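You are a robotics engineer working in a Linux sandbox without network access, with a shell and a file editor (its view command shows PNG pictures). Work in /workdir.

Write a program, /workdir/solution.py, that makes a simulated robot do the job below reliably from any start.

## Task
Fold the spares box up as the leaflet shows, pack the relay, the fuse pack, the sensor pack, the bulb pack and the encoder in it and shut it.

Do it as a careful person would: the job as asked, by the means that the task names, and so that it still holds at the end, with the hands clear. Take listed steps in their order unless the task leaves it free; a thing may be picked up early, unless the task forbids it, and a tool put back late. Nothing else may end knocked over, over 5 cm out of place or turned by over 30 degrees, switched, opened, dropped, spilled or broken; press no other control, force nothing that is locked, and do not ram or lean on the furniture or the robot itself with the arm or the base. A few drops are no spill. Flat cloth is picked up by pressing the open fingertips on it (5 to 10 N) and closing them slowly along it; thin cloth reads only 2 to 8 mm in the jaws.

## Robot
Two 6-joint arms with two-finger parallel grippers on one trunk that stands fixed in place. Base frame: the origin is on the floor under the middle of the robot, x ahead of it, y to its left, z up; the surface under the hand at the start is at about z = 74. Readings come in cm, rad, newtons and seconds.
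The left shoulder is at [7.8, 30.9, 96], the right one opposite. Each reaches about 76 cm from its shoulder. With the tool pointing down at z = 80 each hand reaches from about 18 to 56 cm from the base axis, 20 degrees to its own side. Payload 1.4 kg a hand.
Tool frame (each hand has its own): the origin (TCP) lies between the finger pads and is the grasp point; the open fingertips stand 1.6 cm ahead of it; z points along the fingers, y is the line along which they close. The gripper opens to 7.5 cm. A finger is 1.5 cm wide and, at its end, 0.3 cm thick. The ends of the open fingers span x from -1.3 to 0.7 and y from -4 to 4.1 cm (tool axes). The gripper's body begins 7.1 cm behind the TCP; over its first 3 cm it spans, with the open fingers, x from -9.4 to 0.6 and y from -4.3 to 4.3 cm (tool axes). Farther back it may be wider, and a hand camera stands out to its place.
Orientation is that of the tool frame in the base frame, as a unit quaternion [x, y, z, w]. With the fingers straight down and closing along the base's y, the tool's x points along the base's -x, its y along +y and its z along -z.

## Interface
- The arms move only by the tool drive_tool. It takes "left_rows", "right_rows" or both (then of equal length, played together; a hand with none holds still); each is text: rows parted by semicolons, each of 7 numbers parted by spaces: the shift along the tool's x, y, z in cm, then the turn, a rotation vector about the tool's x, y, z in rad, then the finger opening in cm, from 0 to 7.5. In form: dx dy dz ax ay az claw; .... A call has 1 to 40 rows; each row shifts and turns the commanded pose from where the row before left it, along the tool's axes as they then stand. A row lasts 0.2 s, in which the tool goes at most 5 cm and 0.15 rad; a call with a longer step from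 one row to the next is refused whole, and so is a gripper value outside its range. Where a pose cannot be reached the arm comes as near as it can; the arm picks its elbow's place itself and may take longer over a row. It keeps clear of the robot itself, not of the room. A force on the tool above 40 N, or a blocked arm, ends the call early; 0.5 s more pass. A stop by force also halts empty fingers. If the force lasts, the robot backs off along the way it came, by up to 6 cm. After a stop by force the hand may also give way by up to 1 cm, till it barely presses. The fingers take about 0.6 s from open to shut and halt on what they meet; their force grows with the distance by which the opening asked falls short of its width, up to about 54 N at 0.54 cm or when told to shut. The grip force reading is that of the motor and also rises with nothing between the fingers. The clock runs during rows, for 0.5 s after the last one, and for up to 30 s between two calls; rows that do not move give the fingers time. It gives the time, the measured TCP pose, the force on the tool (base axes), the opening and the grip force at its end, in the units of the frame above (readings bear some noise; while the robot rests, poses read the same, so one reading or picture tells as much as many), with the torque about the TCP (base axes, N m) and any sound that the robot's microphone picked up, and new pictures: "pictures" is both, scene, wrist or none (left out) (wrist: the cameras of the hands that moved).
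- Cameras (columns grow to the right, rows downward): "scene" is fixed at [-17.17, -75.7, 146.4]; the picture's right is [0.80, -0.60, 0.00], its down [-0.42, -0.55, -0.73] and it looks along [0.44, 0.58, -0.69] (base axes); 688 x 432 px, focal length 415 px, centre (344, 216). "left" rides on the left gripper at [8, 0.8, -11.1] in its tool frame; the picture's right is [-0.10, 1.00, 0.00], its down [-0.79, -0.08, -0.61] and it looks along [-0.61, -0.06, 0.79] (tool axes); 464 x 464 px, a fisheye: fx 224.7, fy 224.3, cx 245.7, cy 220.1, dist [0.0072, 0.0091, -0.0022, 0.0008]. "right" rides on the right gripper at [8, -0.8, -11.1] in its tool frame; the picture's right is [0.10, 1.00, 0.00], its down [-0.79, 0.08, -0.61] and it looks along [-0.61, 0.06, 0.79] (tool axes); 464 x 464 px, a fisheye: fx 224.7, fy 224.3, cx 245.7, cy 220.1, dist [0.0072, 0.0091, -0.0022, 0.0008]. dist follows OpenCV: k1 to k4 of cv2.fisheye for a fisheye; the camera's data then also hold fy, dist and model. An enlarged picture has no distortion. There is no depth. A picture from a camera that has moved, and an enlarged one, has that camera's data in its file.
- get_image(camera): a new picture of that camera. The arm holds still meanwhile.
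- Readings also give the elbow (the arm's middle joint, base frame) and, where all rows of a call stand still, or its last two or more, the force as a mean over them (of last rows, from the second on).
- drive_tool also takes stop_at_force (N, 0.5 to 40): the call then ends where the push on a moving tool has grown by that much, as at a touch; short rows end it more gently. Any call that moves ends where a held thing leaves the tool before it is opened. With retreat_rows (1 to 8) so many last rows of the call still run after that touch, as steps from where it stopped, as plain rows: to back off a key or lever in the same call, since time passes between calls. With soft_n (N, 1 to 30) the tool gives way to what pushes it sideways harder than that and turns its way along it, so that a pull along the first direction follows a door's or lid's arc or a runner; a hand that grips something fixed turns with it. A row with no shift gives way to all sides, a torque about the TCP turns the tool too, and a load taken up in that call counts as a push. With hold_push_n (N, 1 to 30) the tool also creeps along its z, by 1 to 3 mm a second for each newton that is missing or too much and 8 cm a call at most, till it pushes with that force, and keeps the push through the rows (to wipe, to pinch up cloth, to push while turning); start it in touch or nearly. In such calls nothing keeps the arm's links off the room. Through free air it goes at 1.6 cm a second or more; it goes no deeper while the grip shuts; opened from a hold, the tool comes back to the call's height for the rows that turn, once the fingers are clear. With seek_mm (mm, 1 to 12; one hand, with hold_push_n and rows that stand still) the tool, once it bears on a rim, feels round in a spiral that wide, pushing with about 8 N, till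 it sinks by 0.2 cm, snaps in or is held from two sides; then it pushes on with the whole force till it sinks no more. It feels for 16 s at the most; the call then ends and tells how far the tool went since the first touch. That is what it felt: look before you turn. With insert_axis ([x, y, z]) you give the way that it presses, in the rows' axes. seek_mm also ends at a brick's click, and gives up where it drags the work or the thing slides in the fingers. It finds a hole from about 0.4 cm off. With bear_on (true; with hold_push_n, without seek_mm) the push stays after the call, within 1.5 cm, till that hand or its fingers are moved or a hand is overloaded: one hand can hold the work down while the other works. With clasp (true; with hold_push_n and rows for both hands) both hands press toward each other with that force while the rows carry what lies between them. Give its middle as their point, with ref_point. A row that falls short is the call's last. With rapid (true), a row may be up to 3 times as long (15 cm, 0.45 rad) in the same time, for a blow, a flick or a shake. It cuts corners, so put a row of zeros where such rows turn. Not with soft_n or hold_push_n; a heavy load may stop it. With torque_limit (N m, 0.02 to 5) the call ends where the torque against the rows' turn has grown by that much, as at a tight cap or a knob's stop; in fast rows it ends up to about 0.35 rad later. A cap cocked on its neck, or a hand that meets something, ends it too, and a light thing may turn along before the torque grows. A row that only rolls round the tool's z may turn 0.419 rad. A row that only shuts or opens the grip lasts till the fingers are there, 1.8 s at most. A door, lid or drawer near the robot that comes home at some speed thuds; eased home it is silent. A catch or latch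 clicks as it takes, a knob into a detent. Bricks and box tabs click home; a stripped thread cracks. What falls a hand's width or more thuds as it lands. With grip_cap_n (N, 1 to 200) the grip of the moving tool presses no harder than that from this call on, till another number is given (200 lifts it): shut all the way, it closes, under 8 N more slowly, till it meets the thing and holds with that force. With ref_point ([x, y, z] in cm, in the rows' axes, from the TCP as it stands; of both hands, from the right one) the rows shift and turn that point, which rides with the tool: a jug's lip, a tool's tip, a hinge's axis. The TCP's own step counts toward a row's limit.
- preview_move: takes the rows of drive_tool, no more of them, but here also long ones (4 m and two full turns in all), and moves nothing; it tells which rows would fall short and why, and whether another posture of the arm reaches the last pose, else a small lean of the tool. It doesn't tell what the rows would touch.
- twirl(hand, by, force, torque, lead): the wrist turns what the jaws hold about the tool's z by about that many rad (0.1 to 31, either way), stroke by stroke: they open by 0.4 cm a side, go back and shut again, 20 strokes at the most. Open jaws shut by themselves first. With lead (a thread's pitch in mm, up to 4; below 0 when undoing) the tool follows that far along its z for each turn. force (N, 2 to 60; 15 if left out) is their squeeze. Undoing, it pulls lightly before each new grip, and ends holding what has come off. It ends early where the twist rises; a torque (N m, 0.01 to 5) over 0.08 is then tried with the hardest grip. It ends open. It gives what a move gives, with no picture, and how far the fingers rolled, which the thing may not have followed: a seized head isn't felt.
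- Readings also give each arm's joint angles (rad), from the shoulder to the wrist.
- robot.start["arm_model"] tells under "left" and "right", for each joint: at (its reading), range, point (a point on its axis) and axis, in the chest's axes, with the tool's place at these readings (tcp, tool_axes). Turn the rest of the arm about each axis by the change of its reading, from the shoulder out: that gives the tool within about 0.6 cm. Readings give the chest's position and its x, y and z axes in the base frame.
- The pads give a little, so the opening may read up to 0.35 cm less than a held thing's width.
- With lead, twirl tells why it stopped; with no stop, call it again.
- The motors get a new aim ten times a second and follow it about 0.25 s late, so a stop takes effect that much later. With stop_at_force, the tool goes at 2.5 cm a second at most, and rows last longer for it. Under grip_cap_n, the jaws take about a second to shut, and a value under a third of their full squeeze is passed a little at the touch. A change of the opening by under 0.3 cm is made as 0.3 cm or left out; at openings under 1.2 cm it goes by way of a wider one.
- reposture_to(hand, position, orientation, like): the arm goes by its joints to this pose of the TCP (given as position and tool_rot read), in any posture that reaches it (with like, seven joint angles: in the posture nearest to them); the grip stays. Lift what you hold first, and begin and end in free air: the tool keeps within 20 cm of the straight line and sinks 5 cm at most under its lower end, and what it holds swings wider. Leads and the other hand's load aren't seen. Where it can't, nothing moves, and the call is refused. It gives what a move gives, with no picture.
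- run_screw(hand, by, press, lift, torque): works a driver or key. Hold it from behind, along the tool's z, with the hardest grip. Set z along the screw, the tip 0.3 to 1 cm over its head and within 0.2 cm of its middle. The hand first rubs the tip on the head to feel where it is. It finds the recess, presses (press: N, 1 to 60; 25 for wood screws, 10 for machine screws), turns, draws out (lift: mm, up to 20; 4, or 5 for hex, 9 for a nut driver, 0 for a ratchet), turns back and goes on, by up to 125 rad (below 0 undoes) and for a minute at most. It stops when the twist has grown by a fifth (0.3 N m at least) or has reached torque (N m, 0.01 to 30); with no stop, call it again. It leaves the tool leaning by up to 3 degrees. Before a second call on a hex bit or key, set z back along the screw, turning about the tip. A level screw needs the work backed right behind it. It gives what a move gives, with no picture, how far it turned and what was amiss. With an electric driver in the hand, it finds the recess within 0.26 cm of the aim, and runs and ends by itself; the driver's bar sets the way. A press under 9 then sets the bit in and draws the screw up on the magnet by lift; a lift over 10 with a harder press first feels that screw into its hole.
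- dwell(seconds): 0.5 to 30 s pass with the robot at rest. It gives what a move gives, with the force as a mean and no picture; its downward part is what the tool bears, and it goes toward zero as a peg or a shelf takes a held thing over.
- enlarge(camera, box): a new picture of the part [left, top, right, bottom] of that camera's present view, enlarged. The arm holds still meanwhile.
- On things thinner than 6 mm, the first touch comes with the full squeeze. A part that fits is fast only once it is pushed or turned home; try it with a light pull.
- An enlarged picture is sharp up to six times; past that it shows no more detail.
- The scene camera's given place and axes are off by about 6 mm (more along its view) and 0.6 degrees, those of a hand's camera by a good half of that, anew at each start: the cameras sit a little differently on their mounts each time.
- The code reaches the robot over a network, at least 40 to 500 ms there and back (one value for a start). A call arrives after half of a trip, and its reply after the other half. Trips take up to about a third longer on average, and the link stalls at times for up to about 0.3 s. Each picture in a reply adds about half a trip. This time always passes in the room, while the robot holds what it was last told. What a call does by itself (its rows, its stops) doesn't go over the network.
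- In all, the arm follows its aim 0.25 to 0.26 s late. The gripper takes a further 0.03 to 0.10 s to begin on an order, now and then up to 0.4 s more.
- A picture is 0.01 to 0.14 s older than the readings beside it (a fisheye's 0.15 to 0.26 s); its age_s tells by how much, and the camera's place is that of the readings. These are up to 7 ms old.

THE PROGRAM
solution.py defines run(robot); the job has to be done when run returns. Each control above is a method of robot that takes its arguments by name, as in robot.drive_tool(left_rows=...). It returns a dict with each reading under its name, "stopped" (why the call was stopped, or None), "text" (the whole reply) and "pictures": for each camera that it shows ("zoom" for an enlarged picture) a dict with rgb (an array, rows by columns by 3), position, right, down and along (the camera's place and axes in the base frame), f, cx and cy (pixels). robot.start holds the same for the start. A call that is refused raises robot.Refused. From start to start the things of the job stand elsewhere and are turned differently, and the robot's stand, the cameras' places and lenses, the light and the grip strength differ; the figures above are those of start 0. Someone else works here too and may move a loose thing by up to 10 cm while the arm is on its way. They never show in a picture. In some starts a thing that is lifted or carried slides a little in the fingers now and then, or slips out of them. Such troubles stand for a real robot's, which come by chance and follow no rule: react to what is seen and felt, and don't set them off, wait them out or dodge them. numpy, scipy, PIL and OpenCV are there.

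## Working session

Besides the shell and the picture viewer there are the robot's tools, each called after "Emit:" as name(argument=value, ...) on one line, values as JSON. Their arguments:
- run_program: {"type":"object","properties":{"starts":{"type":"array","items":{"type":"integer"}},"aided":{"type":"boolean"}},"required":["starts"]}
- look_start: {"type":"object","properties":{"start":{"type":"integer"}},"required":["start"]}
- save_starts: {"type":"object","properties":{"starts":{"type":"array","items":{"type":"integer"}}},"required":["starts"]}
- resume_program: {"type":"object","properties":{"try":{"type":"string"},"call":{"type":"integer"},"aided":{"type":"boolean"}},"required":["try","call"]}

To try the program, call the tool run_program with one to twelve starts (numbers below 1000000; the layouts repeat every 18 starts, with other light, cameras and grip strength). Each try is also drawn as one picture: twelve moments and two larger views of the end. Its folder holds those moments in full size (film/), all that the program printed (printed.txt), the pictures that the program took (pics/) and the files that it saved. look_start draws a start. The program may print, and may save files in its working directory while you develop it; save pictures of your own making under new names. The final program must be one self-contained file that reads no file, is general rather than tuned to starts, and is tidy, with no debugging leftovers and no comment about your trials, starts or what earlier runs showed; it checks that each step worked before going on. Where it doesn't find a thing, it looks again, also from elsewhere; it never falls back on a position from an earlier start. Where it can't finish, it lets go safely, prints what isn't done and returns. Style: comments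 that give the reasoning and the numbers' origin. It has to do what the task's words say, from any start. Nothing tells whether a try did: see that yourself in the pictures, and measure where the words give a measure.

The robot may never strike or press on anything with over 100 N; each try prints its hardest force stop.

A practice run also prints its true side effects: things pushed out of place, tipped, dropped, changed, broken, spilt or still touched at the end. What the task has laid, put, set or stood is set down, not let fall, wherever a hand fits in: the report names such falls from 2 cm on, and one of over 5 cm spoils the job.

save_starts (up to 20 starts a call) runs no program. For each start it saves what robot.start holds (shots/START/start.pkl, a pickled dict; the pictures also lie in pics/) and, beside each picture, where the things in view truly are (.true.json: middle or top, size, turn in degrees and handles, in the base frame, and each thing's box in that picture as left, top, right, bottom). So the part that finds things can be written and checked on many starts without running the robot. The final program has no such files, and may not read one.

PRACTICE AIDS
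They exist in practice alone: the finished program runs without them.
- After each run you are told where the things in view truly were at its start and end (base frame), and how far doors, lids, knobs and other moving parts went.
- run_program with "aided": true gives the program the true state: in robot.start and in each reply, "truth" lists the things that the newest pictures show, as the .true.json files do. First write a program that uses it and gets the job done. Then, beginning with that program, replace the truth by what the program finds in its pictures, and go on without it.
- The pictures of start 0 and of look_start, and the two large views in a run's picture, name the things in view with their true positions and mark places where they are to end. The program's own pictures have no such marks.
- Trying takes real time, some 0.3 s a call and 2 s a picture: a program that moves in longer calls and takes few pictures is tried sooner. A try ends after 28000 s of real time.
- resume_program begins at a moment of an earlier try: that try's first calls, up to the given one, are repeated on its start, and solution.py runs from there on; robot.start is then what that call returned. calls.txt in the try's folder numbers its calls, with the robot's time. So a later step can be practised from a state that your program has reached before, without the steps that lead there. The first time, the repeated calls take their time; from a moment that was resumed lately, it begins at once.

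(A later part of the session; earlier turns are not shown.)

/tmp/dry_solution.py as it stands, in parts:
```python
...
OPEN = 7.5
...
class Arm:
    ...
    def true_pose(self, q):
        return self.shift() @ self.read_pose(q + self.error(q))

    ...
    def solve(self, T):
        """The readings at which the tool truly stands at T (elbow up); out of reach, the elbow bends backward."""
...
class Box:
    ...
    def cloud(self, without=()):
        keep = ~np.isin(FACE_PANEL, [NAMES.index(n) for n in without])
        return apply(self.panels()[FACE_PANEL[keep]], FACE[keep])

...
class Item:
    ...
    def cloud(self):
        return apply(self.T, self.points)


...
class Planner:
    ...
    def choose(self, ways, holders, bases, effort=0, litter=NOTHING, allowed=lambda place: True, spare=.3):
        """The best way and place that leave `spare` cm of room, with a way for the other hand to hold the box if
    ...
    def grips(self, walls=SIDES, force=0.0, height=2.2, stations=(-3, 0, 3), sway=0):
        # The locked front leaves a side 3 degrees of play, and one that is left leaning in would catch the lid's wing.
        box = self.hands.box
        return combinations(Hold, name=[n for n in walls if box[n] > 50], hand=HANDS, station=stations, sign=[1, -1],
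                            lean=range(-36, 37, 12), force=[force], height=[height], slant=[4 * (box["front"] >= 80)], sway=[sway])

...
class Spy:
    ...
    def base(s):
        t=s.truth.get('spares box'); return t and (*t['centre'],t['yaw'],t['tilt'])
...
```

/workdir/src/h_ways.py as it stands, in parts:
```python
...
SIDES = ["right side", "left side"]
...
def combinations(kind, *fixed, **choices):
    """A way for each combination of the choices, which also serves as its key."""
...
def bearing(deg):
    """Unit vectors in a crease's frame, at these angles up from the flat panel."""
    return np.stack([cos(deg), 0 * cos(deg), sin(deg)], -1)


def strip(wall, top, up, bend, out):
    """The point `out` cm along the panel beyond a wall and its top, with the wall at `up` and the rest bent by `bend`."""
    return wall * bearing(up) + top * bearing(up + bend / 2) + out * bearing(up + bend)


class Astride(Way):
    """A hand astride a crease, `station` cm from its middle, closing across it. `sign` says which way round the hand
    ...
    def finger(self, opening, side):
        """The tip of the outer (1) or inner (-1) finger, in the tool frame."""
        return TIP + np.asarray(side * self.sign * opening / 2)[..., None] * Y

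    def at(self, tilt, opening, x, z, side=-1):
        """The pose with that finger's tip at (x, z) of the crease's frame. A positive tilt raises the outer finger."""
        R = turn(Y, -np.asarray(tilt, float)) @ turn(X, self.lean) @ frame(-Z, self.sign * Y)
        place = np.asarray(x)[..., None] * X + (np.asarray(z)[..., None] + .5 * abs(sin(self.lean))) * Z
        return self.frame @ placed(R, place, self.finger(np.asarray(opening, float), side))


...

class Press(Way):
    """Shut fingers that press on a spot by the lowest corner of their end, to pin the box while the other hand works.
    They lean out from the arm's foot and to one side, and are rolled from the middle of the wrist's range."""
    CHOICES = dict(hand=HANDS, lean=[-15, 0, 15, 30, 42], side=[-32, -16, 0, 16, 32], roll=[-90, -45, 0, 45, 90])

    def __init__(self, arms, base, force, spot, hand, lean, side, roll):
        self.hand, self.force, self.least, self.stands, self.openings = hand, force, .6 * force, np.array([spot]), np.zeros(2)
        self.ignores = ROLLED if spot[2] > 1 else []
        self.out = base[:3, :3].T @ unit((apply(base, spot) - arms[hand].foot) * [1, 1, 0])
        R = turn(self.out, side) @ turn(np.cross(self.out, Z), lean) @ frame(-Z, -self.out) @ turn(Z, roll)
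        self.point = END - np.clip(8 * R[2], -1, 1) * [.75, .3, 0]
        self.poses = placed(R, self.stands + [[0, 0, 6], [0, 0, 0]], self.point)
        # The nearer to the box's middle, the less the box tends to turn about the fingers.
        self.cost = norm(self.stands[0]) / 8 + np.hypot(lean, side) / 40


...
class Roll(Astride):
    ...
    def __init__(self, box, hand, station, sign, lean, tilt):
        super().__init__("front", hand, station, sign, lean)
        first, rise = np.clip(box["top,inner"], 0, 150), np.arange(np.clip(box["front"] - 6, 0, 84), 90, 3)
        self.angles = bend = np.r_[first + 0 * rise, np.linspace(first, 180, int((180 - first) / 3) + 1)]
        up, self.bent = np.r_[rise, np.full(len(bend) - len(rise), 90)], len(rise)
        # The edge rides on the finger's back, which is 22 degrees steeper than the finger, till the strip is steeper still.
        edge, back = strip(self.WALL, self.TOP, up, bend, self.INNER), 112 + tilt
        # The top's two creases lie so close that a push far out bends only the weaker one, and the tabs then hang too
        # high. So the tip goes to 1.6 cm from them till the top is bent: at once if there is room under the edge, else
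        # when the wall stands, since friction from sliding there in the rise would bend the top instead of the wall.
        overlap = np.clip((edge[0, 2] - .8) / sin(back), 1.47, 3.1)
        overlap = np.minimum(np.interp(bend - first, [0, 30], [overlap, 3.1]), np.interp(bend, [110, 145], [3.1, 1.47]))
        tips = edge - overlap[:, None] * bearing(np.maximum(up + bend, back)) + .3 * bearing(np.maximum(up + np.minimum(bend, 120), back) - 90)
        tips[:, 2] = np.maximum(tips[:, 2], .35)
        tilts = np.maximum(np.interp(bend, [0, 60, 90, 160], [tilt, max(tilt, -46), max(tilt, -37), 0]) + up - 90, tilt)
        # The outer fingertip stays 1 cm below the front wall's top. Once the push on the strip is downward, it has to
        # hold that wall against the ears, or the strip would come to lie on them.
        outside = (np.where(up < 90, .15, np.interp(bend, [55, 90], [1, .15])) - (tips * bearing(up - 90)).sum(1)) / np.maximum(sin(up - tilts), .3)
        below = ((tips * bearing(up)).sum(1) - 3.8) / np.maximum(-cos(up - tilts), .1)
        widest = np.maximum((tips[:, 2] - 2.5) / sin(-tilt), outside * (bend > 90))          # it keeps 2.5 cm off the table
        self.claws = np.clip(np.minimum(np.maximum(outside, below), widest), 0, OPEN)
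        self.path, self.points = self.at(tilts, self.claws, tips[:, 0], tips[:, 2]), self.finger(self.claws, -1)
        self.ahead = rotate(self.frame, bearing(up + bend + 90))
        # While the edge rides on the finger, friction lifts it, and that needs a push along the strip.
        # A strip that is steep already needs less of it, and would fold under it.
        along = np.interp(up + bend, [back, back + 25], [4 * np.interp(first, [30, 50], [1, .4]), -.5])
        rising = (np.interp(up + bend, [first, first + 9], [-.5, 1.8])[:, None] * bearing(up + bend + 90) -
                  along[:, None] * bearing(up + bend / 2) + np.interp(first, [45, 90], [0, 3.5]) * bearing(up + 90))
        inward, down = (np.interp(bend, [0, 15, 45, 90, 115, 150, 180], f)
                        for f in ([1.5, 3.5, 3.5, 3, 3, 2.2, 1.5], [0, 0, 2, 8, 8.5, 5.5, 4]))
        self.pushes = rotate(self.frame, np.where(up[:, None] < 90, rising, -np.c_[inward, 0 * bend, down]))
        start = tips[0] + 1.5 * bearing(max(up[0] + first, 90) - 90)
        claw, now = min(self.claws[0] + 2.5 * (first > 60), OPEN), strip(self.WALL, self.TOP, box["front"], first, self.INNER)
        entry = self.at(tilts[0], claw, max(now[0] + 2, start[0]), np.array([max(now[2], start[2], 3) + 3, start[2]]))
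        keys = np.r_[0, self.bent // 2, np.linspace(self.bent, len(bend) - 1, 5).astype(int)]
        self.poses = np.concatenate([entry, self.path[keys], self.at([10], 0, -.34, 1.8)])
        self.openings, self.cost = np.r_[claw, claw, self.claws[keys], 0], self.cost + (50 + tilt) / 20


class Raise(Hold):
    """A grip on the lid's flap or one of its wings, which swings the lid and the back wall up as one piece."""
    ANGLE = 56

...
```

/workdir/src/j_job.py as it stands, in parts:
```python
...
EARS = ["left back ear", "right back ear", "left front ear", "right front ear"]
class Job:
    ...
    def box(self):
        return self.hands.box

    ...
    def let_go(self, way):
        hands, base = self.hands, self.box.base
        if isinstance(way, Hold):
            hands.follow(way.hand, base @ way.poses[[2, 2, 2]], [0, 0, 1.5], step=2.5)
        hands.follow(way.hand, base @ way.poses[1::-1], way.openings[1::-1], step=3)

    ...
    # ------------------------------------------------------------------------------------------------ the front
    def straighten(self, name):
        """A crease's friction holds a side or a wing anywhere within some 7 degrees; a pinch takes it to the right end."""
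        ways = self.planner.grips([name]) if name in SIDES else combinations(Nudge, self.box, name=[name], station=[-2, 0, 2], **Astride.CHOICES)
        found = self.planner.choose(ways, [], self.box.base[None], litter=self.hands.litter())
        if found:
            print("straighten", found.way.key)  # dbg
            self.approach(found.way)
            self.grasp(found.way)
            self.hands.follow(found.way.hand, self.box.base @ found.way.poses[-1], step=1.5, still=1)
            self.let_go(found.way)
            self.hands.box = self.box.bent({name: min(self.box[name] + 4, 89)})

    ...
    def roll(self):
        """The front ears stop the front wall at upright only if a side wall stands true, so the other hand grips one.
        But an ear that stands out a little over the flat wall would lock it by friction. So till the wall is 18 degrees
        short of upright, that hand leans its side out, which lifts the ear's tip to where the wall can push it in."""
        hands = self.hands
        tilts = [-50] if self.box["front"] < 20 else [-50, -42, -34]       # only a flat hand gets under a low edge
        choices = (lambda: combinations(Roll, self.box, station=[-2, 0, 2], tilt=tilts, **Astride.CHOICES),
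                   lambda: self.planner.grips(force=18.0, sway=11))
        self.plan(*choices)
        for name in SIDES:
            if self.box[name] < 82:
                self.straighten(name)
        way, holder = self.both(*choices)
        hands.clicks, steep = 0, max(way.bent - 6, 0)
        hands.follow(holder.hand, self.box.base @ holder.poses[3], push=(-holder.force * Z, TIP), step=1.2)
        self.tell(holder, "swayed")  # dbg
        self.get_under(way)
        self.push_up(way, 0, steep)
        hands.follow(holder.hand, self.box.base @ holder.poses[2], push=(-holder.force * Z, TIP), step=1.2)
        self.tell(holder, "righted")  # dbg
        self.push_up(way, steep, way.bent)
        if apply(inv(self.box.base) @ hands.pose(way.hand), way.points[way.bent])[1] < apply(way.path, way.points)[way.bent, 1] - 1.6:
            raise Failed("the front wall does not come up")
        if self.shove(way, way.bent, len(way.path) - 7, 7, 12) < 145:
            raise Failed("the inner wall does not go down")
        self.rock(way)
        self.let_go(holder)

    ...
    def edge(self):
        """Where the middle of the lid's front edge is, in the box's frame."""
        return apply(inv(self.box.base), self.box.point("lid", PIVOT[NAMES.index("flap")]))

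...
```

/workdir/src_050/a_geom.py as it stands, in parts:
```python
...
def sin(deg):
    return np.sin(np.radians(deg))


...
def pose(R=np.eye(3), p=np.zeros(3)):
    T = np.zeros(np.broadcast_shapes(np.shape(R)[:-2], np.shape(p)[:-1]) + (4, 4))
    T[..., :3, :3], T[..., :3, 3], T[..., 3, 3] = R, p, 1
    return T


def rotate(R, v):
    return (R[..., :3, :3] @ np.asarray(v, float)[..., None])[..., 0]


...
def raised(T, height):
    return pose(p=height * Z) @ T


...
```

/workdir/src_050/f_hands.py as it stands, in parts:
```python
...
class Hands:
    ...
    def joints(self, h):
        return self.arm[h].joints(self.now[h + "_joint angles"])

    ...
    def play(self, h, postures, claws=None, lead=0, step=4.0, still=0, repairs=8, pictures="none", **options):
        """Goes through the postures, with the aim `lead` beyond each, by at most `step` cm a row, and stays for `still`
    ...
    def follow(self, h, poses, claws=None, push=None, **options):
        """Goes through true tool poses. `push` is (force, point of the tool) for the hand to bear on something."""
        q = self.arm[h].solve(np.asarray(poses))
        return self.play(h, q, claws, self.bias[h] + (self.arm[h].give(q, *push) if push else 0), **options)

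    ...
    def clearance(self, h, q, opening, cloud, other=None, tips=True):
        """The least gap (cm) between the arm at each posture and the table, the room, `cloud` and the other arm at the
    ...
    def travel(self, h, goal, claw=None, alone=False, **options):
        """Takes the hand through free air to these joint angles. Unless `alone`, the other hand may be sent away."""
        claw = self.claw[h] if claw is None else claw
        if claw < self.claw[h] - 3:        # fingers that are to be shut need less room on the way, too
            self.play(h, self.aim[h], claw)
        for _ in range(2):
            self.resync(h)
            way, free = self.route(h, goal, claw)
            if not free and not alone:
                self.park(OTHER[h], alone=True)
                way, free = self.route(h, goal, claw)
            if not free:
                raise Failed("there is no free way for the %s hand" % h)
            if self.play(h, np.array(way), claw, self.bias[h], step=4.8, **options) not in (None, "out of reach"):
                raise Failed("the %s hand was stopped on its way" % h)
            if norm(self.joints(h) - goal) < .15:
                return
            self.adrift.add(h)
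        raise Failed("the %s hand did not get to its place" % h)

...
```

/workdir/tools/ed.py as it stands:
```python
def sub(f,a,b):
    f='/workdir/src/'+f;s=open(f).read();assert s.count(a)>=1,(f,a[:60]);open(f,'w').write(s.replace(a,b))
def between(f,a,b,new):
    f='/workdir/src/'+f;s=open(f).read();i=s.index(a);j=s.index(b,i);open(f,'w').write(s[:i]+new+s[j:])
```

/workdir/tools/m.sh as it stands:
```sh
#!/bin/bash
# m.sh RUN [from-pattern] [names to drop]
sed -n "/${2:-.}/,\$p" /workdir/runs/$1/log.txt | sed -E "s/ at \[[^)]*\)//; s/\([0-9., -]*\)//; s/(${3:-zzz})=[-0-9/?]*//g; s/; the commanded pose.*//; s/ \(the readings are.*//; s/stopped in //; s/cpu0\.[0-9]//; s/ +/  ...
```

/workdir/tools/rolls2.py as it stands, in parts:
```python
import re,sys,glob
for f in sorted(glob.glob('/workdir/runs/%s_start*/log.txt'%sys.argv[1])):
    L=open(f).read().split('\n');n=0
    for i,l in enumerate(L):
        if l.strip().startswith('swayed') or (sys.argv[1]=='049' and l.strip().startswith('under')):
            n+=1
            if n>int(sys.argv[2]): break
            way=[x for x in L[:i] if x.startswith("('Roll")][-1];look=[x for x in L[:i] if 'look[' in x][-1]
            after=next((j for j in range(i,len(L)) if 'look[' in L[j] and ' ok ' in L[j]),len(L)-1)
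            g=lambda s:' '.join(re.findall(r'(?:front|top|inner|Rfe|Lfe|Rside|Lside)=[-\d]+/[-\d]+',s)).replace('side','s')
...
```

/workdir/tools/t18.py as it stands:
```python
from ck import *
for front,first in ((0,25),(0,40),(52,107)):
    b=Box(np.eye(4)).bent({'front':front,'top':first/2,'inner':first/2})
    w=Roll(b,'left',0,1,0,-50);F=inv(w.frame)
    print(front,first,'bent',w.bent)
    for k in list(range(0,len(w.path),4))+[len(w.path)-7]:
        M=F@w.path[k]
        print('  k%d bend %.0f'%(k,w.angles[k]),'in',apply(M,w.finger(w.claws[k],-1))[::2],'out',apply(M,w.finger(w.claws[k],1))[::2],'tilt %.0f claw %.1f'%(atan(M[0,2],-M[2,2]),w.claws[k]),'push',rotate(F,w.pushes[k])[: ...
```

```bash
cd /workdir/tools && python rolls2.py 053 1 | cut -c1-250; for s in 2 9 15; do echo == $s; ./m.sh 053_start$s "swayed" 'Rbe|Lbe' | sed '/FAILED/q' | grep -v -E "swayed|righted|under|up:" | sed 's/np.int64//' | cut -c1-130; done
```

```text
053_start0 (,2,-50,left,1,-30)(,leftside,right,3,-1,24,,,np.int64(0),11) top=13/19 inner=8/1 Rs=83/86 Rfe=95/86 Ls=82/90 Lfe=89/76
       under [9.06 0.44 0.9 ] up [1.85 0.4 7.73] up [-1.4 0.31 8.19] | sq ['1.10', '1.03', '1.14', '1.14', '0.88', '0.97', '0.90'] clicks 0 -> front=90/90 top=90/78 inner=90/101  []
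053_start10 (,-2,-50,left,1,-30)(,leftside,right,3,-1,36,,,np.int64(0),11) top=21/27 inner=10/4 Rs=86/81 Rfe=92/93 Ls=85/90 Lfe=85/84
       under [7.79 0.36 1.02] up [ 1.22 -0.4 8.06] up [-1.91 -0.16 8.01] | sq ['1.16', '1.16', '1.54', '1.78', '0.89', '0.92', '0.89'] clicks 0 -> front=89/90 top=90/79 inner=90/100  []
053_start11 (,2,-50,left,1,-30)(,leftside,right,3,1,0,,,np.int64(0),11) top=13/21 inner=10/3 Rs=82/82 Rfe=84/84 Ls=87/89 Lfe=88/87
       under [8.68 0.15 1.24] up [ 1.15 -0.13 8.47] up [-1.68 0.1 8.9 ] | sq ['1.09', '1.04', '1.20', '1.26', '0.87', '0.98', '0.90'] clicks 0 -> front=92/90 top=90/77 inner=90/102  []
053_start13 (,-2,-50,left,1,-15)(,rightside,right,3,1,-36,,,np.int64(0),11) top=10/18 inner=14/6 Rs=84/90 Rfe=89/90 Ls=87/81 Lfe=86/86
       under [8.72 0.04 1.26] up [1.2 0.08 8.49] up [-1.9 -0.02 9.13] | sq ['1.15', '1.11', '1.37', '1.52', '1.15', '1.22', '0.93'] clicks 0 -> front=89/90 top=90/76 inner=90/103  []
053_start14 (,2,-50,left,1,-30)(,leftside,right,3,-1,24,,,np.int64(0),11) top=15/20 inner=7/2 Rs=82/82 Rfe=84/84 Ls=84/90 Lfe=90/90
       under [8.77 0.7 1.05] up [1.7 0.41 7.52] up [-1.45 0.25 7.96] | sq ['1.10', '1.06', '1.22', '1.41', '0.95', '0.99', '0.91'] clicks 0 -> front=92/90 top=90/79 inner=90/100  []
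053_start15 (,0,-50,left,1,-30)(,leftside,right,3,-1,36,,,np.int64(0),11) top=23/17 inner=23/29 Rs=82/81 Rfe=93/89 Ls=88/89 Lfe=93/91
       under [7.07 0.44 0.87] up [1.46 0.89 5.35] up [-0.75 0.81 5.61] | sq [] clicks 0 -> front=52/53 top=49/31 inner=1/25  ['the inner wall does not go dow']
053_start2 (,2,-50,left,1,0)(,rightside,right,3,1,-36,,,np.int64(0),11) top=18/26 inner=14/4 Rs=88/90 Rfe=97/95 Ls=83/80 Lfe=88/88
       under [ 8.23 -0.05 0.97] up [1.64 0.37 6.93] up [-0.92 0.34 6.88] | sq ['1.22', '1.06', '1.06', '1.06', '1.02', '0.92', '0.92'] clicks 0 -> front=56/52 top=48/30 inner=47/65  ['the front wall springs open']
053_start23 (,-2,-50,left,1,-30)(,leftside,right,3,-1,36,,,np.int64(0),11) top=15/20 inner=7/1 Rs=77/80 Rfe=93/92 Ls=84/89 Lfe=88/86
       under [8.54 0.77 0.08] up [1.77 0.16 7.98] up [-1.84 0.46 7.83] | sq ['1.25', '1.19', '1.39', '1.55', '0.92', '0.92', '0.89'] clicks 0 -> front=89/90 top=90/77 inner=90/102  []
053_start7 (,-2,-50,left,1,-30)(,leftside,right,3,-1,36,,,np.int64(0),11) top=22/29 inner=12/4 Rs=84/85 Rfe=91/90 Ls=87/91 Lfe=87/86
       under [7.61 0.41 1.01] up [1.18 0. 7.32] up [-1.74 0.23 7.22] | sq ['1.18', '1.18', '1.63', '1.74', '1.44', '1.41', '0.89'] clicks 0 -> front=92/90 top=90/70 inner=90/105  []
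053_start8 (,-2,-50,left,1,-30)(,leftside,right,3,-1,36,,,np.int64(0),11) top=19/22 inner=9/6 Rs=80/81 Rfe=94/92 Ls=86/90 Lfe=85/84
       under [8.9 0.64 0.06] up [ 1.77 -0.06 7.34] up [-1.64 0.14 7.35] | sq ['1.16', '1.12', '1.28', '1.56', '0.88', '0.92', '0.90'] clicks 0 -> front=91/90 top=90/78 inner=90/101  []
053_start9 (,-2,-50,left,1,-30)(,leftside,right,3,-1,36,,,np.int64(0),11) top=19/27 inner=11/3 Rs=84/82 Rfe=92/90 Ls=82/90 Lfe=90/89
       under [7.94 0.42 0.88] up [ 1.01 -0.27 8.06] up [-2. 0.18 7.81] | sq ['1.39', '1.39', '2.36', '2.57', '2.11', '0.97', '0.88'] clicks 0 -> front=52/52 top=53/46 inner=47/56  ['the front wall springs open']
== 2
 goal 58 at 58 lag 0.0 off [ 0.3 -0.06 0. ] fw 0.0 op 4.0 g0
 goal 79 at 79 lag 0.2 off [0.22 0.36 0.23] fw 0.2 op 3.3 g1
 goal 101 at 98 lag 0.3 off [0.19 0.35 0.19] fw 0.5 op 2.8 g3
 goal 119 at 116 lag 0.4 off [0.2 0.15 0.39] fw 1.0 op 2.7 g7
 goal 137 at 119 lag 0.9 off [ 0.24 -0.08 1.36] fw 2.1 op 3.0 g0
 goal 140 at 122 lag 0.7 off [ 0.18 -0.09 1.22] fw 2.9 op 3.0 g0
 goal 143 at 122 lag 0.8 off [ 0.13 -0.04 1.41] fw 3.9 op 3.0 g0
 goal 143 at 125 lag 0.7 off [ 0.13 -0.13 1.29] fw 4.7 op 3.0 g0
 goal 146 at 146 lag -0.1 off [-0.31 -0.03 -0.09] fw 4.6 op 2.7 g2
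 [425] STOP row 2 (left hand): the held thing left the tool
 [426] STOP row 1 (left hand): the held thing left the tool
 goal 162 at 162 lag 0.1 off [-0.46 0.1 -0.08] fw 4.7 op 1.8 g45
 squeeze -8 1.6 0 200: in [-1.67 -0.14 2.17] out [-0.47 -0.15 1.96] tilt -9.6 op 1.22 g56 F [ 5 -1 6]
 squeeze 0 1.6 0 200: in [-1.76 -0.21 2.08] out [-0.7 -0.22 2.02] tilt -3.5 op 1.06 g46 F [-6 8 4]
 squeeze 0 0.5 20 10: in [-1.64 -0.51 -0.03] out [-0.59 -0.52 -0.07] tilt -1.9 op 1.06 g10 F [-2 3 20]
 squeeze 0 0.5 20 6: in [-1.64 -0.51 -0.03] out [-0.59 -0.52 -0.07] tilt -1.9 op 1.06 g9 F [-1 3 22]
 squeeze 0 0.5 14 40: in [-1.69 -0.51 -0.02] out [-0.67 -0.51 -0.06] tilt -2.0 op 1.02 g32 F [-4 4 16]
 squeeze 8 0.5 14 40: in [-1.75 -0.55 0.03] out [-0.83 -0.55 0.1 ] tilt 4.6 op 0.92 g34 F [-7 9 16]
 squeeze 0 0.8 0 20: in [-1.84 -0.45 0.07] out [-0.92 -0.44 0.04] tilt -1.9 op 0.92 g16 F [ 6 -2 1]
 look[443 1080s] r ok d [-0.08 0.09 0.06] -0.3 front=56/52 top=48/30 inner=47/65 Rside=85/83 Rfe=96/90 Rwing=0/1? Lside=82/80 Lfe=
 FAILED the front wall springs open
== 9
 goal 53 at 53 lag -0.4 off [0.18 0.78 0.08] fw -0.5 op 4.2 g1
 goal 74 at 74 lag -0.4 off [ 0.16 0.29 -0.34] fw -1.0 op 3.4 g2
 goal 95 at 95 lag -0.6 off [ 0.11 -0.02 -0.57] fw -1.7 op 3.0 g2
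 goal 116 at 116 lag -0.5 off [ 0.13 -0.08 -0.53] fw -2.3 op 2.7 g3
 goal 138 at 132 lag 0.3 off [0.08 0.04 0.36] fw -1.9 op 2.8 g4
 [327] STOP row 2 (left hand): the held thing left the tool
 goal 153 at 141 lag 0.4 off [-0.08 0.11 0.7 ] fw -1.4 op 2.4 g6
 goal 162 at 153 lag 0.4 off [-0.08 0.19 0.73] fw -1.0 op 2.0 g6
 goal 162 at 153 lag 0.4 off [-0.12 0.16 0.69] fw -0.5 op 2.0 g6
 goal 162 at 156 lag 0.3 off [-0.11 0.1 0.61] fw -0.2 op 2.0 g5
 squeeze -8 1.6 0 200: in [-1.35 -0.17 3.21] out [ 0.03 -0.16 3.02] tilt -7.8 op 1.39 g52 F [-1 4 12]
 squeeze 0 1.6 0 200: in [-1.37 -0.22 3.14] out [ 0.02 -0.2 3.07] tilt -2.7 op 1.39 g52 F [-6 12 10]
 squeeze 0 0.5 20 10: in [-2.2 -0.1 0.65] out [ 0.16 -0.1 0.59] tilt -1.5 op 2.36 g12 F [ 0 3 20]
 squeeze 0 0.5 20 6: in [-2.32 0.06 -0.12] out [ 0.25 0.06 -0.2 ] tilt -1.6 op 2.57 g3 F [ 2 2 18]
 squeeze 0 0.5 14 40: in [-2.05 -0.05 -0.01] out [ 0.06 -0.04 -0.09] tilt -1.9 op 2.11 g30 F [ 3 3 14]
 squeeze 8 0.5 14 40: in [-0.92 -0.1 0.11] out [ 0.04 -0.06 0.18] tilt 5.5 op 0.97 g28 F [-2 12 15]
 squeeze 0 0.8 0 20: in [-1. -0.33 0.41] out [-0.12 -0.32 0.41] tilt 0.6 op 0.88 g23 F [ 4 -1 1]
 look[348 860s] l ok d [ 0.31 -0.01 -0.02] 1.7 front=52/52 top=53/46 inner=47/56 Rside=83/82 Rfe=92/88 Lside=83/82 Lfe=90/90 cpu2.
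 FAILED the front wall springs open
== 15
 goal 70 at 70 lag -0.6 off [ 0.83 -0.87 -0.92] fw -0.7 op 3.5 g0
 goal 92 at 92 lag -0.4 off [ 0.85 -0.98 -0.33] fw -1.1 op 2.9 g0
 goal 113 at 95 lag 0.1 off [ 0.84 -0.88 0.51] fw -1.0 op 2.7 g0
 goal 116 at 95 lag 0.2 off [ 0.87 -0.87 0.67] fw -0.7 op 2.7 g0
 goal 116 at 95 lag 0.3 off [ 0.71 -0.9 0.73] fw -0.4 op 2.7 g0
 goal 116 at 95 lag 0.3 off [ 0.73 -0.91 0.73] fw -0.1 op 2.7 g0
 goal 116 at 95 lag 0.3 off [ 0.72 -0.91 0.73] fw 0.2 op 2.7 g0
 goal 116 at 95 lag 0.2 off [ 0.68 -0.97 0.71] fw 0.5 op 2.7 g0
 goal 116 at 95 lag 0.2 off [ 0.62 -0.98 0.72] fw 0.7 op 2.7 g0
 goal 116 at 95 lag 0.1 off [ 0.65 -1. 0.63] fw 0.9 op 2.7 g0
 goal 116 at 98 lag 0.1 off [ 0.64 -1.01 0.62] fw 1.0 op 2.7 g0
 goal 119 at 98 lag 0.2 off [ 0.66 -1.03 0.78] fw 1.2 op 2.7 g0
 goal 119 at 98 lag 0.2 off [ 0.6 -1.08 0.8 ] fw 1.5 op 2.7 g0
 goal 119 at 98 lag 0.1 off [ 0.6 -1.09 0.78] fw 1.6 op 2.7 g0
 goal 119 at 101 lag 0.1 off [ 0.61 -1.08 0.71] fw 1.7 op 2.7 g0
 goal 122 at 101 lag 0.2 off [ 0.59 -1.12 0.96] fw 2.0 op 2.7 g0
 goal 122 at 101 lag 0.1 off [ 0.61 -1.16 0.87] fw 2.1 op 2.7 g0
 goal 122 at 101 lag 0.2 off [ 0.6 -1.1 0.92] fw 2.4 op 2.7 g0
 goal 122 at 104 lag 0.1 off [ 0.65 -1.17 0.85] fw 2.5 op 2.7 g0
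 FAILED the inner wall does not go down
```

```bash
cd /workdir && cp -r src src_053 && cd tools && cat > /tmp/x.py <<'EOF'
from ed import *
sub('h_ways.py','''        # high. So the tip goes to 1.6 cm from them till the top is bent''','''        # high. So the tip goes to 1.8 cm from them till the top is bent''')
sub('h_ways.py','''np.clip((edge[0, 2] - .8) / sin(back), 1.47, 3.1)''','''np.clip((edge[0, 2] - .8) / sin(back), 1.47, 2.1)''')
sub('h_ways.py','''[overlap, 3.1]), np.interp(bend, [110, 145], [3.1, 1.47]))''','''[overlap, 2.85]), np.interp(bend, [110, 145], [2.85, 1.47]))''')
between('h_ways.py','''        self.path, self.points = self.at(tilts, self.claws, tips[:, 0], tips[:, 2]), self.finger(self.claws, -1)''','''        keys = np.r_[0, self.bent // 2, np.linspace''','''        # While the edge rides on the finger, friction lifts it, and that needs a push along the strip.
        # A strip that is steep already needs less of it, and would fold under it.
        along = np.interp(up + bend, [back, back + 25], [4 * np.interp(first, [30, 50], [1, .4]), -.5])
        rising = (np.interp(up + bend, [first, first + 9], [-.5, 1.8])[:, None] * bearing(up + bend + 90) -
                  along[:, None] * bearing(up + bend / 2) + np.interp(first, [45, 90], [0, 3.5]) * bearing(up + 90))
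        start = tips[0] + 1.5 * bearing(max(up[0] + first, 90) - 90)
        if box["front"] > 30 and first > 82:
            # A wall that has sprung open half-way is pushed up by the outer finger, with the inner one out of the way.
            tilts[:self.bent], self.claws[:self.bent] = tilt, OPEN
            tips[:self.bent] = 3.2 * bearing(rise) + .15 * bearing(rise - 90) + OPEN * bearing(180 + tilt)
            rising, start = np.interp(up, [up[0], 90], [0, 5])[:, None] * bearing(up + 90), tips[0] + 2.5 * X
        inward, down = (np.interp(bend, [0, 15, 45, 90, 115, 150, 180], f)
                        for f in ([1.5, 3.5, 3.5, 3, 3, 2.2, 1.5], [0, 0, 2, 7, 7.5, 5.5, 4]))
        self.pushes = rotate(self.frame, np.where(up[:, None] < 90, rising, -np.c_[inward, 0 * bend, down]))
        self.path, self.points = self.at(tilts, self.claws, tips[:, 0], tips[:, 2]), self.finger(self.claws, -1)
        self.ahead = rotate(self.frame, bearing(up + bend + 90))
        claw, now = min(self.claws[0] + 2.5 * (first > 60), OPEN), strip(self.WALL, self.TOP, box["front"], first, self.INNER)
        entry = self.at(tilts[0], claw, max(now[0] + 2, start[0]), np.array([max(now[2], start[2], 3) + 3, start[2]]))
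''')
sub('h_ways.py','''class Press(Way):''','''class Pinch(Hold):
    """A grip on a front ear that draws it back to 0.3 cm beyond its place."""

    def __init__(self, name, hand, station, sign, lean):
        super().__init__("front", hand, station if "right" in name else -station, sign, lean)
        self.poses = pose(p=-.3 * Y) @ self.poses


class Press(Way):''')
between('j_job.py','''    def straighten(self, name):''','''        found = self.planner.choose(ways, [], self.box.base[None], litter''','''    def straighten(self, name):
        """A crease's friction holds a side, an ear or a wing anywhere within some 7 degrees; a pinch takes it to the right end."""
        ways = (self.planner.grips([name]) if name in SIDES else
                combinations(Pinch, name=[name], station=[4, 5], **Astride.CHOICES) if name in EARS else
                combinations(Nudge, self.box, name=[name], station=[-2, 0, 2], **Astride.CHOICES))
''')
sub('j_job.py','''        for name in SIDES:
            if self.box[name] < 82:
                self.straighten(name)
''','''        # The inner wall would come down on an ear that stands farther in than the wall's top is wide.
        for name in [n for n in SIDES if self.box[n] < 82] + [n for n in EARS[2:] if self.box[n] > 94]:
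            self.straighten(name)
''')
sub('j_job.py','''        hands.follow(way.hand, base @ way.poses[1::-1], way.openings[1::-1], step=3)''','''        # On its way up, the arm stays a centimetre or two under its aim.
        hands.follow(way.hand, base @ [way.poses[1], raised(way.poses[0], 1)], way.openings[1::-1], step=3)''')
sub('f_hands.py','''        if claw < self.claw[h] - 3:        # fingers that are to be shut need less room on the way, too
            self.play(h, self.aim[h], claw)
''','''        if claw < self.claw[h] - 3:        # fingers that are to be shut need less room on the way, too
            for _ in range(2):             # but first they rise, if they may still be astride a wall
                if self.clearance(h, self.joints(h), 0, self.box.cloud()) < 1:
                    self.play(h, self.arm[h].solve(raised(self.arm[h].true_pose(self.aim[h]), 2.5)))
            self.play(h, self.aim[h], claw)
''')
EOF
PYTHONPATH=.:$PYTHONPATH python /tmp/x.py; grep -n "def raised" -A3 ../src/a_geom.py; sed -i 's/((0,25),(0,40),(52,107))/((52,100),)/' t18.py; python t18.py
```

```text
103:def raised(T, height):
104-    return pose(p=height * Z) @ T
105-
106-
52 100 bent 15
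  k0 bend 100 in [-2.49  7.94] out [2.33 2.2 ] tilt -50 claw 7.5 push [0. 0.]
  k4 bend 100 in [-3.    8.38] out [1.82 2.63] tilt -50 claw 7.5 push [-1.16  0.72]
  k8 bend 100 in [-3.59  8.7 ] out [1.24 2.96] tilt -50 claw 7.5 push [-2.56  0.93]
  k12 bend 100 in [-4.23  8.89] out [0.59 3.15] tilt -50 claw 7.5 push [-4.05  0.57]
  k16 bend 103 in [-3.03  4.94] out [0.15 3.1 ] tilt -30 claw 3.7 push [-3.   -7.26]
  k20 bend 115 in [-2.68  4.49] out [0.15 3.25] tilt -24 claw 3.1 push [-2.99 -7.48]
  k24 bend 128 in [-2.75  3.81] out [0.15 2.92] tilt -17 claw 3.0 push [-2.71 -6.77]
  k28 bend 140 in [-2.72  2.98] out [0.15 2.45] tilt -11 claw 2.9 push [-2.43 -6.07]
  k32 bend 152 in [-2.3   2.38] out [0.15 2.21] tilt -4 claw 2.5 push [-2.15 -5.38]
  k36 bend 165 in [-1.67  2.06] out [0.15 2.06] tilt 0 claw 1.8 push [-1.86 -4.77]
  k40 bend 177 in [-1.    1.87] out [0.15 1.87] tilt 0 claw 1.2 push [-1.57 -4.15]
  k35 bend 162 in [-1.83  2.12] out [0.15 2.12] tilt 0 claw 2.0 push [-1.93 -4.92]
```

```bash
cd /workdir && for s in 15 7; do echo "== $s"; tools/m.sh 053_start$s "shutting the lid" 'Rbe|Lbe|Rfe|Lfe|front|top|inner|Rtab|Ltab' | grep -v -E "taken|pressed 2|straighten" | sed 's/np.int64//; s/ ok d \[[^]]*\] [-0-9.]*//' | awk '/^ T\[/{sub(/^ T\[[0-9]* [0-9]*s\]/,"  T"); printf "%s\n",$0; next} {print}' | cut -c1-150; done
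```

```text
== 15
===== shutting the lid
('Shut', -2.5, -42, 'right', -1, 30) ('Press', , 'left', 30, 0, -90) cost 5.2
 look[794 1772s] l back=16/18? lid=0/-1 flap=85/85 Rside=89/89 Rwing=88/88 Lside=91/89? Lwing=91/90? 
 holder at [ 2.85 -7.96 5.08]
 look[799 1778s] r back=17/18? lid=0/-1 flap=85/85 Rside=89/89 Rwing=87/88 Lside=92/89? Lwing=91/90? 
 up: in [-6.07 -0.39 20.09] out [-0.58 -0.37 14.99] tilt -43.0 op 7.49 g0 F [ 6 -1 1]
  T flap=85 lid=57 Lwing=90 Rside=89 Rwing=88
 goal 20 at 20 lag -0.7 off [ 0.43 -0.5 -0.76] fw -0.9 op 7.5 g0
 goal 38 at 30 lag 1.3 off [-0.64 1.27 0.52] fw 0.7 op 7.5 g0
 goal 48 at 48 lag -0.7 off [ 0.32 -0.99 -0.05] fw -0.1 op 7.5 g0
 [808] right hand out of reach, approached as far as the arm can: row 1 (row 1: the arm would meet the other arm; short by 0.6 cm and 0.052 rad)
 FAILED the right hand was stopped at the back
 [809] left hand out of reach, approached as far as the arm can: row 1 (row 1: the arm would meet the other arm; short by 1.5 cm and 0.052 rad)
 [811] left hand out of reach, approached as far as the arm can: row 1 (row 1: the arm would meet the other arm; short by 1.3 cm and 0.052 rad)
 look[816 1804s] l back=36/18? lid=32/59? flap=86/86 Rside=88/89 Rwing=90/88 Lside=91/89 Lwing=92/90? cpu3.2
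('Shut', 2.5, -34, 'right', -1, 30) ('Press', , 'left', 15, -16, -45) cost 5.5
 look[820 1815s] l back=36/18? lid=33/29 flap=86/86 Rside=88/89? Rwing=89/88 Lside=91/89 Lwing=92/90? 
 holder at [-2.42 -7.72 5.06]
 look[825 1821s] r back=37/18? lid=31/29? flap=86/86 Rside=89/89? Rwing=89/88 Lside=92/89 Lwing=92/90? 
 up: in [-11.93 -0.22 17.21] out [-5.77 -0.34 12.96] tilt -34.1 op 7.49 g0 F [4 0 1]
  T flap=86 lid=48 Rwing=88 Lside=89 Lwing=90
 goal 51 at 51 lag -0.1 off [ 0.4 0.26 -0.4 ] fw -0.2 op 7.5 g0
 look[837 1839s] r back=92/18? lid=51/55 flap=84/81 Rside=91/89 Rwing=89/88 Lside=92/89? Lwing=92/90 
 goal 60 at 60 lag -0.2 off [ 0.33 -0.11 -0.17] fw -0.2 op 7.5 g0
 goal 69 at 69 lag -0.2 off [ 0.32 -0.09 -0.2 ] fw -0.5 op 7.5 g0
 look[840 1843s] r back=92/18? lid=67/70 flap=84/81 Rside=92/89 Rwing=89/88 Lside=92/89? Lwing=92/90 cpu1.0
 look[842 1846s] r back=92/18? lid=67/70 flap=83/81 Rside=92/89 Rwing=89/88 Lside=92/89? Lwing=92/90 
 tilted: in [-16.93 -0.1 7.73] out [-9.54 -0.1 8.96] tilt 9.4 op 7.49 g0 F [-5 -6 0]
  T flap=81 lid=69 Rwing=88 Rside=89 Lwing=90
 pushed 4.4: in [-14.63 0.3 8.02] out [-10.07 0.34 8.9 ] tilt 10.7 op 4.65 g1 F [-3 -4 1]
  T flap=108 lid=70 Rwing=88 Rside=89 Lwing=90
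 lowered: in [-14.84 0.23 5.59] out [-10.55 0.3 6.65] tilt 13.3 op 4.42 g5 F [-1 -2 5]
  T flap=111 lid=86 Rwing=88 Rside=89 Lwing=90
  T flap=91 lid=89 Rwing=88 Rside=89 
  T flap=90 lid=90 Rwing=88 Rside=89 
 pressed 7: in [-17.54 -0.24 6.06] out [-10.14 -0.24 4.89] tilt -9.0 op 7.49 g0 F [2 0 6]
  T flap=89 lid=91 Rwing=88 Rside=90 
 pressed 12: in [-17.68 -0.38 5.89] out [-10.29 -0.37 4.69] tilt -9.3 op 7.49 g0 F [ 0 -3 10]
  T flap=89 lid=92 Rwing=88 Rside=90 
 look[863 1880s] r back=60/18? lid=58/58 flap=84/86 Rside=94/90 Rwing=88/88 Lside=92/89? Lwing=92/89 cpu3.5
 FAILED the lid does not stay shut
 look[868 1890s] r back=54/53 lid=56/57 flap=84/86 Rside=94/90 Rwing=88/88 Lside=93/89? Lwing=92/89 cpu3.6
('Shut', 0, -42, 'right', -1, 15) ('Press', , 'left', 30, -16, -45) cost 6.0
 look[871 1901s] l back=53/53? lid=58/57 flap=88/86 Rside=92/90? Rwing=91/88? Lside=92/90 Lwing=92/89? 
 holder at [-2.32 -8.07 4.93]
 look[875 1906s] r back=52/53? lid=57/57 flap=87/86 Rside=92/90? Rwing=91/88? Lside=92/90 Lwing=92/89? 
 up: in [-11.87 0.1 15.24] out [-4.64 -0.18 13.3 ] tilt -14.4 op 7.49 g0 F [ 1 -10 7]
  T flap=86 lid=60 Rwing=88 Lside=89 Lwing=89
 look[886 1922s] r back=89/68 lid=37/59 flap=91/86 Rside=93/90 Rwing=91/87 Lside=92/89? Lwing=92/88 
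 goal 60 at 51 lag 3.0 off [-0.13 1.25 2.77] fw 3.0 op 7.5 g0
 goal 60 at 51 lag 2.7 off [-0.05 0.99 2.56] fw 3.0 op 7.5 g0
 goal 60 at 51 lag 2.6 off [-0.06 0.94 2.44] fw 3.0 op 7.5 g0
 goal 60 at 51 lag 2.4 off [-0.13 0.96 2.27] fw 3.0 op 7.5 g0
 goal 60 at 51 lag 2.3 off [-0.14 0.96 2.1 ] fw 3.0 op 7.5 g0
 goal 60 at 51 lag 2.1 off [-0.1 0.98 1.89] fw 3.0 op 7.5 g0
 goal 60 at 51 lag 2.0 off [-0.1 1. 1.77] fw 3.0 op 7.5 g0
 look[894 1930s] r back=89/74 lid=42/58 flap=93/86 Rside=94/90 Rwing=91/86 Lside=92/89? Lwing=92/87 cpu1.2
 FAILED the lid does not go down
 look[899 1939s] r back=52/76? lid=56/57 flap=92/86 Rside=94/90 Rwing=91/86 Lside=93/89? Lwing=92/87 cpu3.5
('Shut', 2.5, -26, 'right', -1, 15) ('Press', , 'left', 15, -32, -45) cost 7.0
 look[902 1949s] l back=53/76? lid=58/57 flap=91/86 Rside=93/90 Rwing=91/86 Lside=93/89? Lwing=92/87? 
 holder at [ 0. -7.92 4.88]
 look[906 1955s] r back=52/76? lid=57/57? flap=89/86 Rside=92/90 Rwing=91/86? Lside=93/90 Lwing=92/87? 
 up: in [-11.64 0.12 14.86] out [-4.39 -0.22 13.01] tilt -13.6 op 7.49 g1 F [ 3 -8 12]
  T flap=86 lid=61 Rwing=86 Rside=90
 look[916 1969s] r back=89/76? lid=53/58 flap=89/86 Rside=90/89 Rwing=91/85 Lside=93/90? Lwing=92/85 
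 goal 60 at 51 lag 3.2 off [0.15 2.34 2.3 ] fw 3.0 op 7.5 g1
 goal 60 at 51 lag 3.0 off [0.15 2.1 2.27] fw 3.0 op 7.5 g0
 goal 60 at 51 lag 3.0 off [0.12 1.98 2.28] fw 3.0 op 7.5 g0
 goal 60 at 51 lag 2.7 off [0.14 1.73 2.13] fw 3.0 op 7.5 g0
 goal 60 at 60 lag -1.1 off [ 0.38 -1.38 -0.44] fw 1.7 op 7.5 g0
 goal 69 at 69 lag -1.2 off [ 0.44 -1.1 -0.91] fw 0.2 op 7.5 g0
 look[923 1977s] r back=88/76? lid=69/79 flap=89/86 Rside=90/91 Rwing=91/89 Lside=93/90? Lwing=92/89 cpu1.1
 look[926 1981s] r back=88/76? lid=76/78 flap=89/86 Rside=91/91 Rwing=91/89 Lside=93/90? Lwing=92/89 
 tilted: in [-17.21 -0.11 7.3 ] out [-9.82 -0.11 8.49] tilt 9.2 op 7.49 g0 F [7 9 0]
  T flap=86 lid=78 Rwing=89 Rside=91 Lwing=89
 pushed 4.4: in [-15.04 -0.15 7.03] out [-9.41 -0.15 8.12] tilt 11.0 op 5.74 g1 F [3 3 0]
  T flap=93 lid=78 Rwing=89 Rside=91 Lwing=89
 lowered: in [-14.56 -0.27 5.38] out [-10.23 -0.24 6.42] tilt 13.5 op 4.46 g7 F [-3 -4 3]
  T flap=111 lid=86 Rwing=88 Rside=91 Lwing=89
  T flap=88 lid=92 Rwing=88 Rside=91 
  T flap=87 lid=93 Rwing=88 Rside=91 
 pressed 7: in [-17.47 -0.78 5.85] out [-10.27 -0.79 4.71] tilt -9.0 op 7.29 g0 F [-1 -2 6]
  T flap=88 lid=92 Rwing=88 Rside=91 
 pressed 12: in [-17.51 -0.89 5.74] out [-10.34 -0.88 4.59] tilt -9.1 op 7.26 g0 F [-1 -2 10]
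  T flap=88 lid=92 Rwing=88 Rside=91 
 look[947 2013s] r back=89/87 lid=89/91 flap=89/88 Rside=92/91 Rwing=91/88 Lside=93/90? Lwing=92/89? cpu2.6
CK 947 s8 2013s
 cpu 33
ALL DONE
END 2019s
== 7
===== shutting the lid
('Shut', -2.5, -42, 'right', -1, 30) ('Press', , 'left', 30, -32, -45) cost 5.3
 look[647 1700s] l back=19/19? flap=89/86 Rside=90/89 Rwing=90/90 Lside=90/89? Lwing=91/89 
 holder at [ 0.32 -7.95 4.51]
 look[652 1708s] r back=19/19? flap=88/86 Rside=90/89 Rwing=89/90 Lside=91/89 Lwing=91/89? 
 up: in [-6.16 0.01 20.82] out [-0.78 0.13 15.64] tilt -44.4 op 7.47 g0 F [ 4 -4 2]
  T flap=86 lid=9 Lwing=89 Rwing=90 Rside=89 Lside=89
 goal 20 at 20 lag -0.4 off [ 0.04 -0.39 -0.19] fw -0.5 op 7.5 g1
 goal 38 at 38 lag -0.0 off [ 0.09 0.03 -0.07] fw -0.5 op 7.5 g0
 goal 51 at 51 lag -0.4 off [ 0.09 -0.21 -0.34] fw -1.0 op 7.5 g0
 look[666 1735s] r back=90/90? lid=54/53 flap=88/86 Rside=90/89? Rwing=89/90 Lside=91/89 Lwing=91/89 
 goal 60 at 60 lag -0.5 off [ 0.17 -0.29 -0.41] fw -0.6 op 7.5 g0
 goal 69 at 69 lag -0.4 off [ 0.19 -0.22 -0.39] fw -1.1 op 7.5 g0
 look[669 1740s] r back=90/90? lid=71/70 flap=88/86 Rside=90/89? Rwing=89/90 Lside=91/89 Lwing=91/89 cpu1.0
 look[672 1745s] r back=90/90? lid=66/69 flap=88/86 Rside=90/89? Rwing=89/90 Lside=91/89 Lwing=91/89 cpu1.1
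 tilted: in [-17.2 -0.12 7.93] out [-9.82 -0.15 9.09] tilt 9.1 op 7.47 g0 F [5 2 0]
  T flap=86 lid=69 Lwing=89 Rwing=90 Lside=89
 pushed 4.4: in [-15.19 -0.36 7.72] out [-9.88 -0.38 8.68] tilt 10.3 op 5.40 g1 F [-3 0 0]
  T flap=100 lid=72 Lwing=89 Rwing=90 Lside=89
 lowered: in [-15.02 -0.57 5.53] out [-10.75 -0.54 6.48] tilt 12.3 op 4.37 g4 F [ 0 -2 4]
  T flap=108 lid=85 Lwing=89 Rwing=90 Lside=89
  T flap=91 lid=89 Rwing=89 Lwing=89 Rside=89
  T flap=90 lid=90 Rwing=89 Lwing=89 Rside=89
 pressed 7: in [-17.77 -1.33 6.08] out [-10.54 -1.35 4.86] tilt -9.5 op 7.33 g0 F [-1 -1 4]
  T flap=88 lid=92 Rwing=89 Rside=90 Lwing=89
 pressed 12: in [-17.69 -1.47 5.93] out [-10.45 -1.5 4.73] tilt -9.3 op 7.33 g0 F [ 1 -2 10]
  T flap=88 lid=92 Rwing=89 Rside=90 Lwing=89
 look[692 1785s] r back=86/87 lid=87/85 flap=88/91 Rside=91/90 Rwing=89/89 Lside=91/89? Lwing=90/89? cpu2.7
 FAILED the lid does not stay shut
 look[694 1790s] r back=85/87? lid=87/85 flap=88/91 Rside=92/90 Rwing=89/89 Lside=91/89? Lwing=90/89 cpu2.8
('Shut', 2.5, -42, 'right', -1, 0) None cost 1.8
 look[696 1797s] r back=85/87? lid=87/85 flap=88/91 Rside=93/90 Rwing=88/89 Lside=91/89? Lwing=90/89 
 goal 69 at 69 lag -0.7 off [ 0.24 -0.12 -0.67] fw -0.8 op 7.3 g0
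 look[700 1803s] r back=88/87? lid=71/85 flap=88/91 Rside=93/90 Rwing=88/89 Lside=91/90? Lwing=90/89 cpu1.0
 look[703 1808s] r back=88/87? lid=58/85 flap=88/91 Rside=93/90 Rwing=88/89 Lside=91/90 Lwing=90/89 
 FAILED the lid does not go down
 look[708 1819s] r back=87/87 lid=87/85 flap=88/91 Rside=93/90 Rwing=88/89 Lside=91/90? Lwing=90/89? cpu3.1
('Shut', 0, -34, 'right', -1, 15) None cost 2.7
 look[710 1826s] r back=85/87? lid=86/85 flap=88/91 Rside=92/90 Rwing=88/89 Lside=91/90 Lwing=90/89 
 goal 69 at 69 lag -0.4 off [ 0.45 -0.1 -0.42] fw -0.5 op 7.3 g0
 look[715 1834s] r BAD d [0. 0. 0.] -0.0 back=90/87? lid=69/85 flap=88/91 Rside=92/90 Rwing=88/89 Lside=91/90? Lwing=90/89 cpu1.2
 look[717 1838s] r back=88/87? lid=53/85 flap=88/91 Rside=93/90 Rwing=88/89 Lside=91/90? Lwing=90/89 cpu1.2
 FAILED the lid does not go down
 look[722 1848s] r back=86/87 lid=88/85 flap=88/91 Rside=92/90 Rwing=88/89 Lside=91/90? Lwing=90/89? cpu2.5
('Shut', 0, -42, 'right', -1, 0) None cost 3.9
 look[724 1854s] r back=84/87? lid=86/85 flap=88/91 Rside=94/90 Rwing=88/89 Lside=91/90 Lwing=90/89 
 goal 69 at 69 lag -0.5 off [ 0.47 -0.07 -0.55] fw -0.7 op 7.3 g0
 look[728 1861s] r back=87/87? lid=84/85 flap=88/91 Rside=94/90 Rwing=88/89 Lside=90/90 Lwing=90/89 cpu1.1
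 look[731 1866s] r back=85/87? lid=85/85 flap=88/91 Rside=95/90 Rwing=88/89 Lside=90/90 Lwing=90/89 cpu1.0
 tilted: in [-17.07 0.05 7.5 ] out [-9.83 -0.02 8.66] tilt 9.1 op 7.33 g0 F [-2 -2 0]
  T flap=91 lid=85 Rwing=89 Lwing=89 Rside=90 Lside=90
 pushed 4.4: in [-15.17 0.08 7.28] out [-9.69 0.02 8.35] tilt 11.0 op 5.59 g0 F [-3 -2 1]
  T flap=91 lid=85 Rwing=89 Lwing=89 Rside=90 Lside=90
 lowered: in [-14.82 0.1 4.69] out [-10.64 0.08 5.67] tilt 13.1 op 4.29 g0 F [-5 -3 1]
  T flap=86 lid=93 Rwing=89 Rside=90 Lwing=89 Lside=90
  T flap=88 lid=92 Rwing=89 Rside=90 Lwing=89 Lside=90
  T flap=87 lid=92 Rwing=89 Rside=90 Lwing=89 Lside=90
 pressed 7: in [-18.19 0.07 5.79] out [-10.79 0.02 4.56] tilt -9.5 op 7.51 g0 F [ 0 -1 6]
  T flap=87 lid=93 Rwing=89 Rside=90 Lwing=89 Lside=90
 pressed 12: in [-18.25 0.06 5.73] out [-10.84 0.02 4.48] tilt -9.5 op 7.51 g0 F [-2 -2 8]
  T flap=88 lid=92 Rwing=89 Lwing=89 Rside=90 Lside=90
 look[750 1903s] r back=85/87 lid=93/92 flap=88/88 Rside=93/90 Rwing=88/89 Lside=91/90? Lwing=90/89? cpu3.9
CK 750 s8 1903s
 cpu 31
ALL DONE
END 1910s
```

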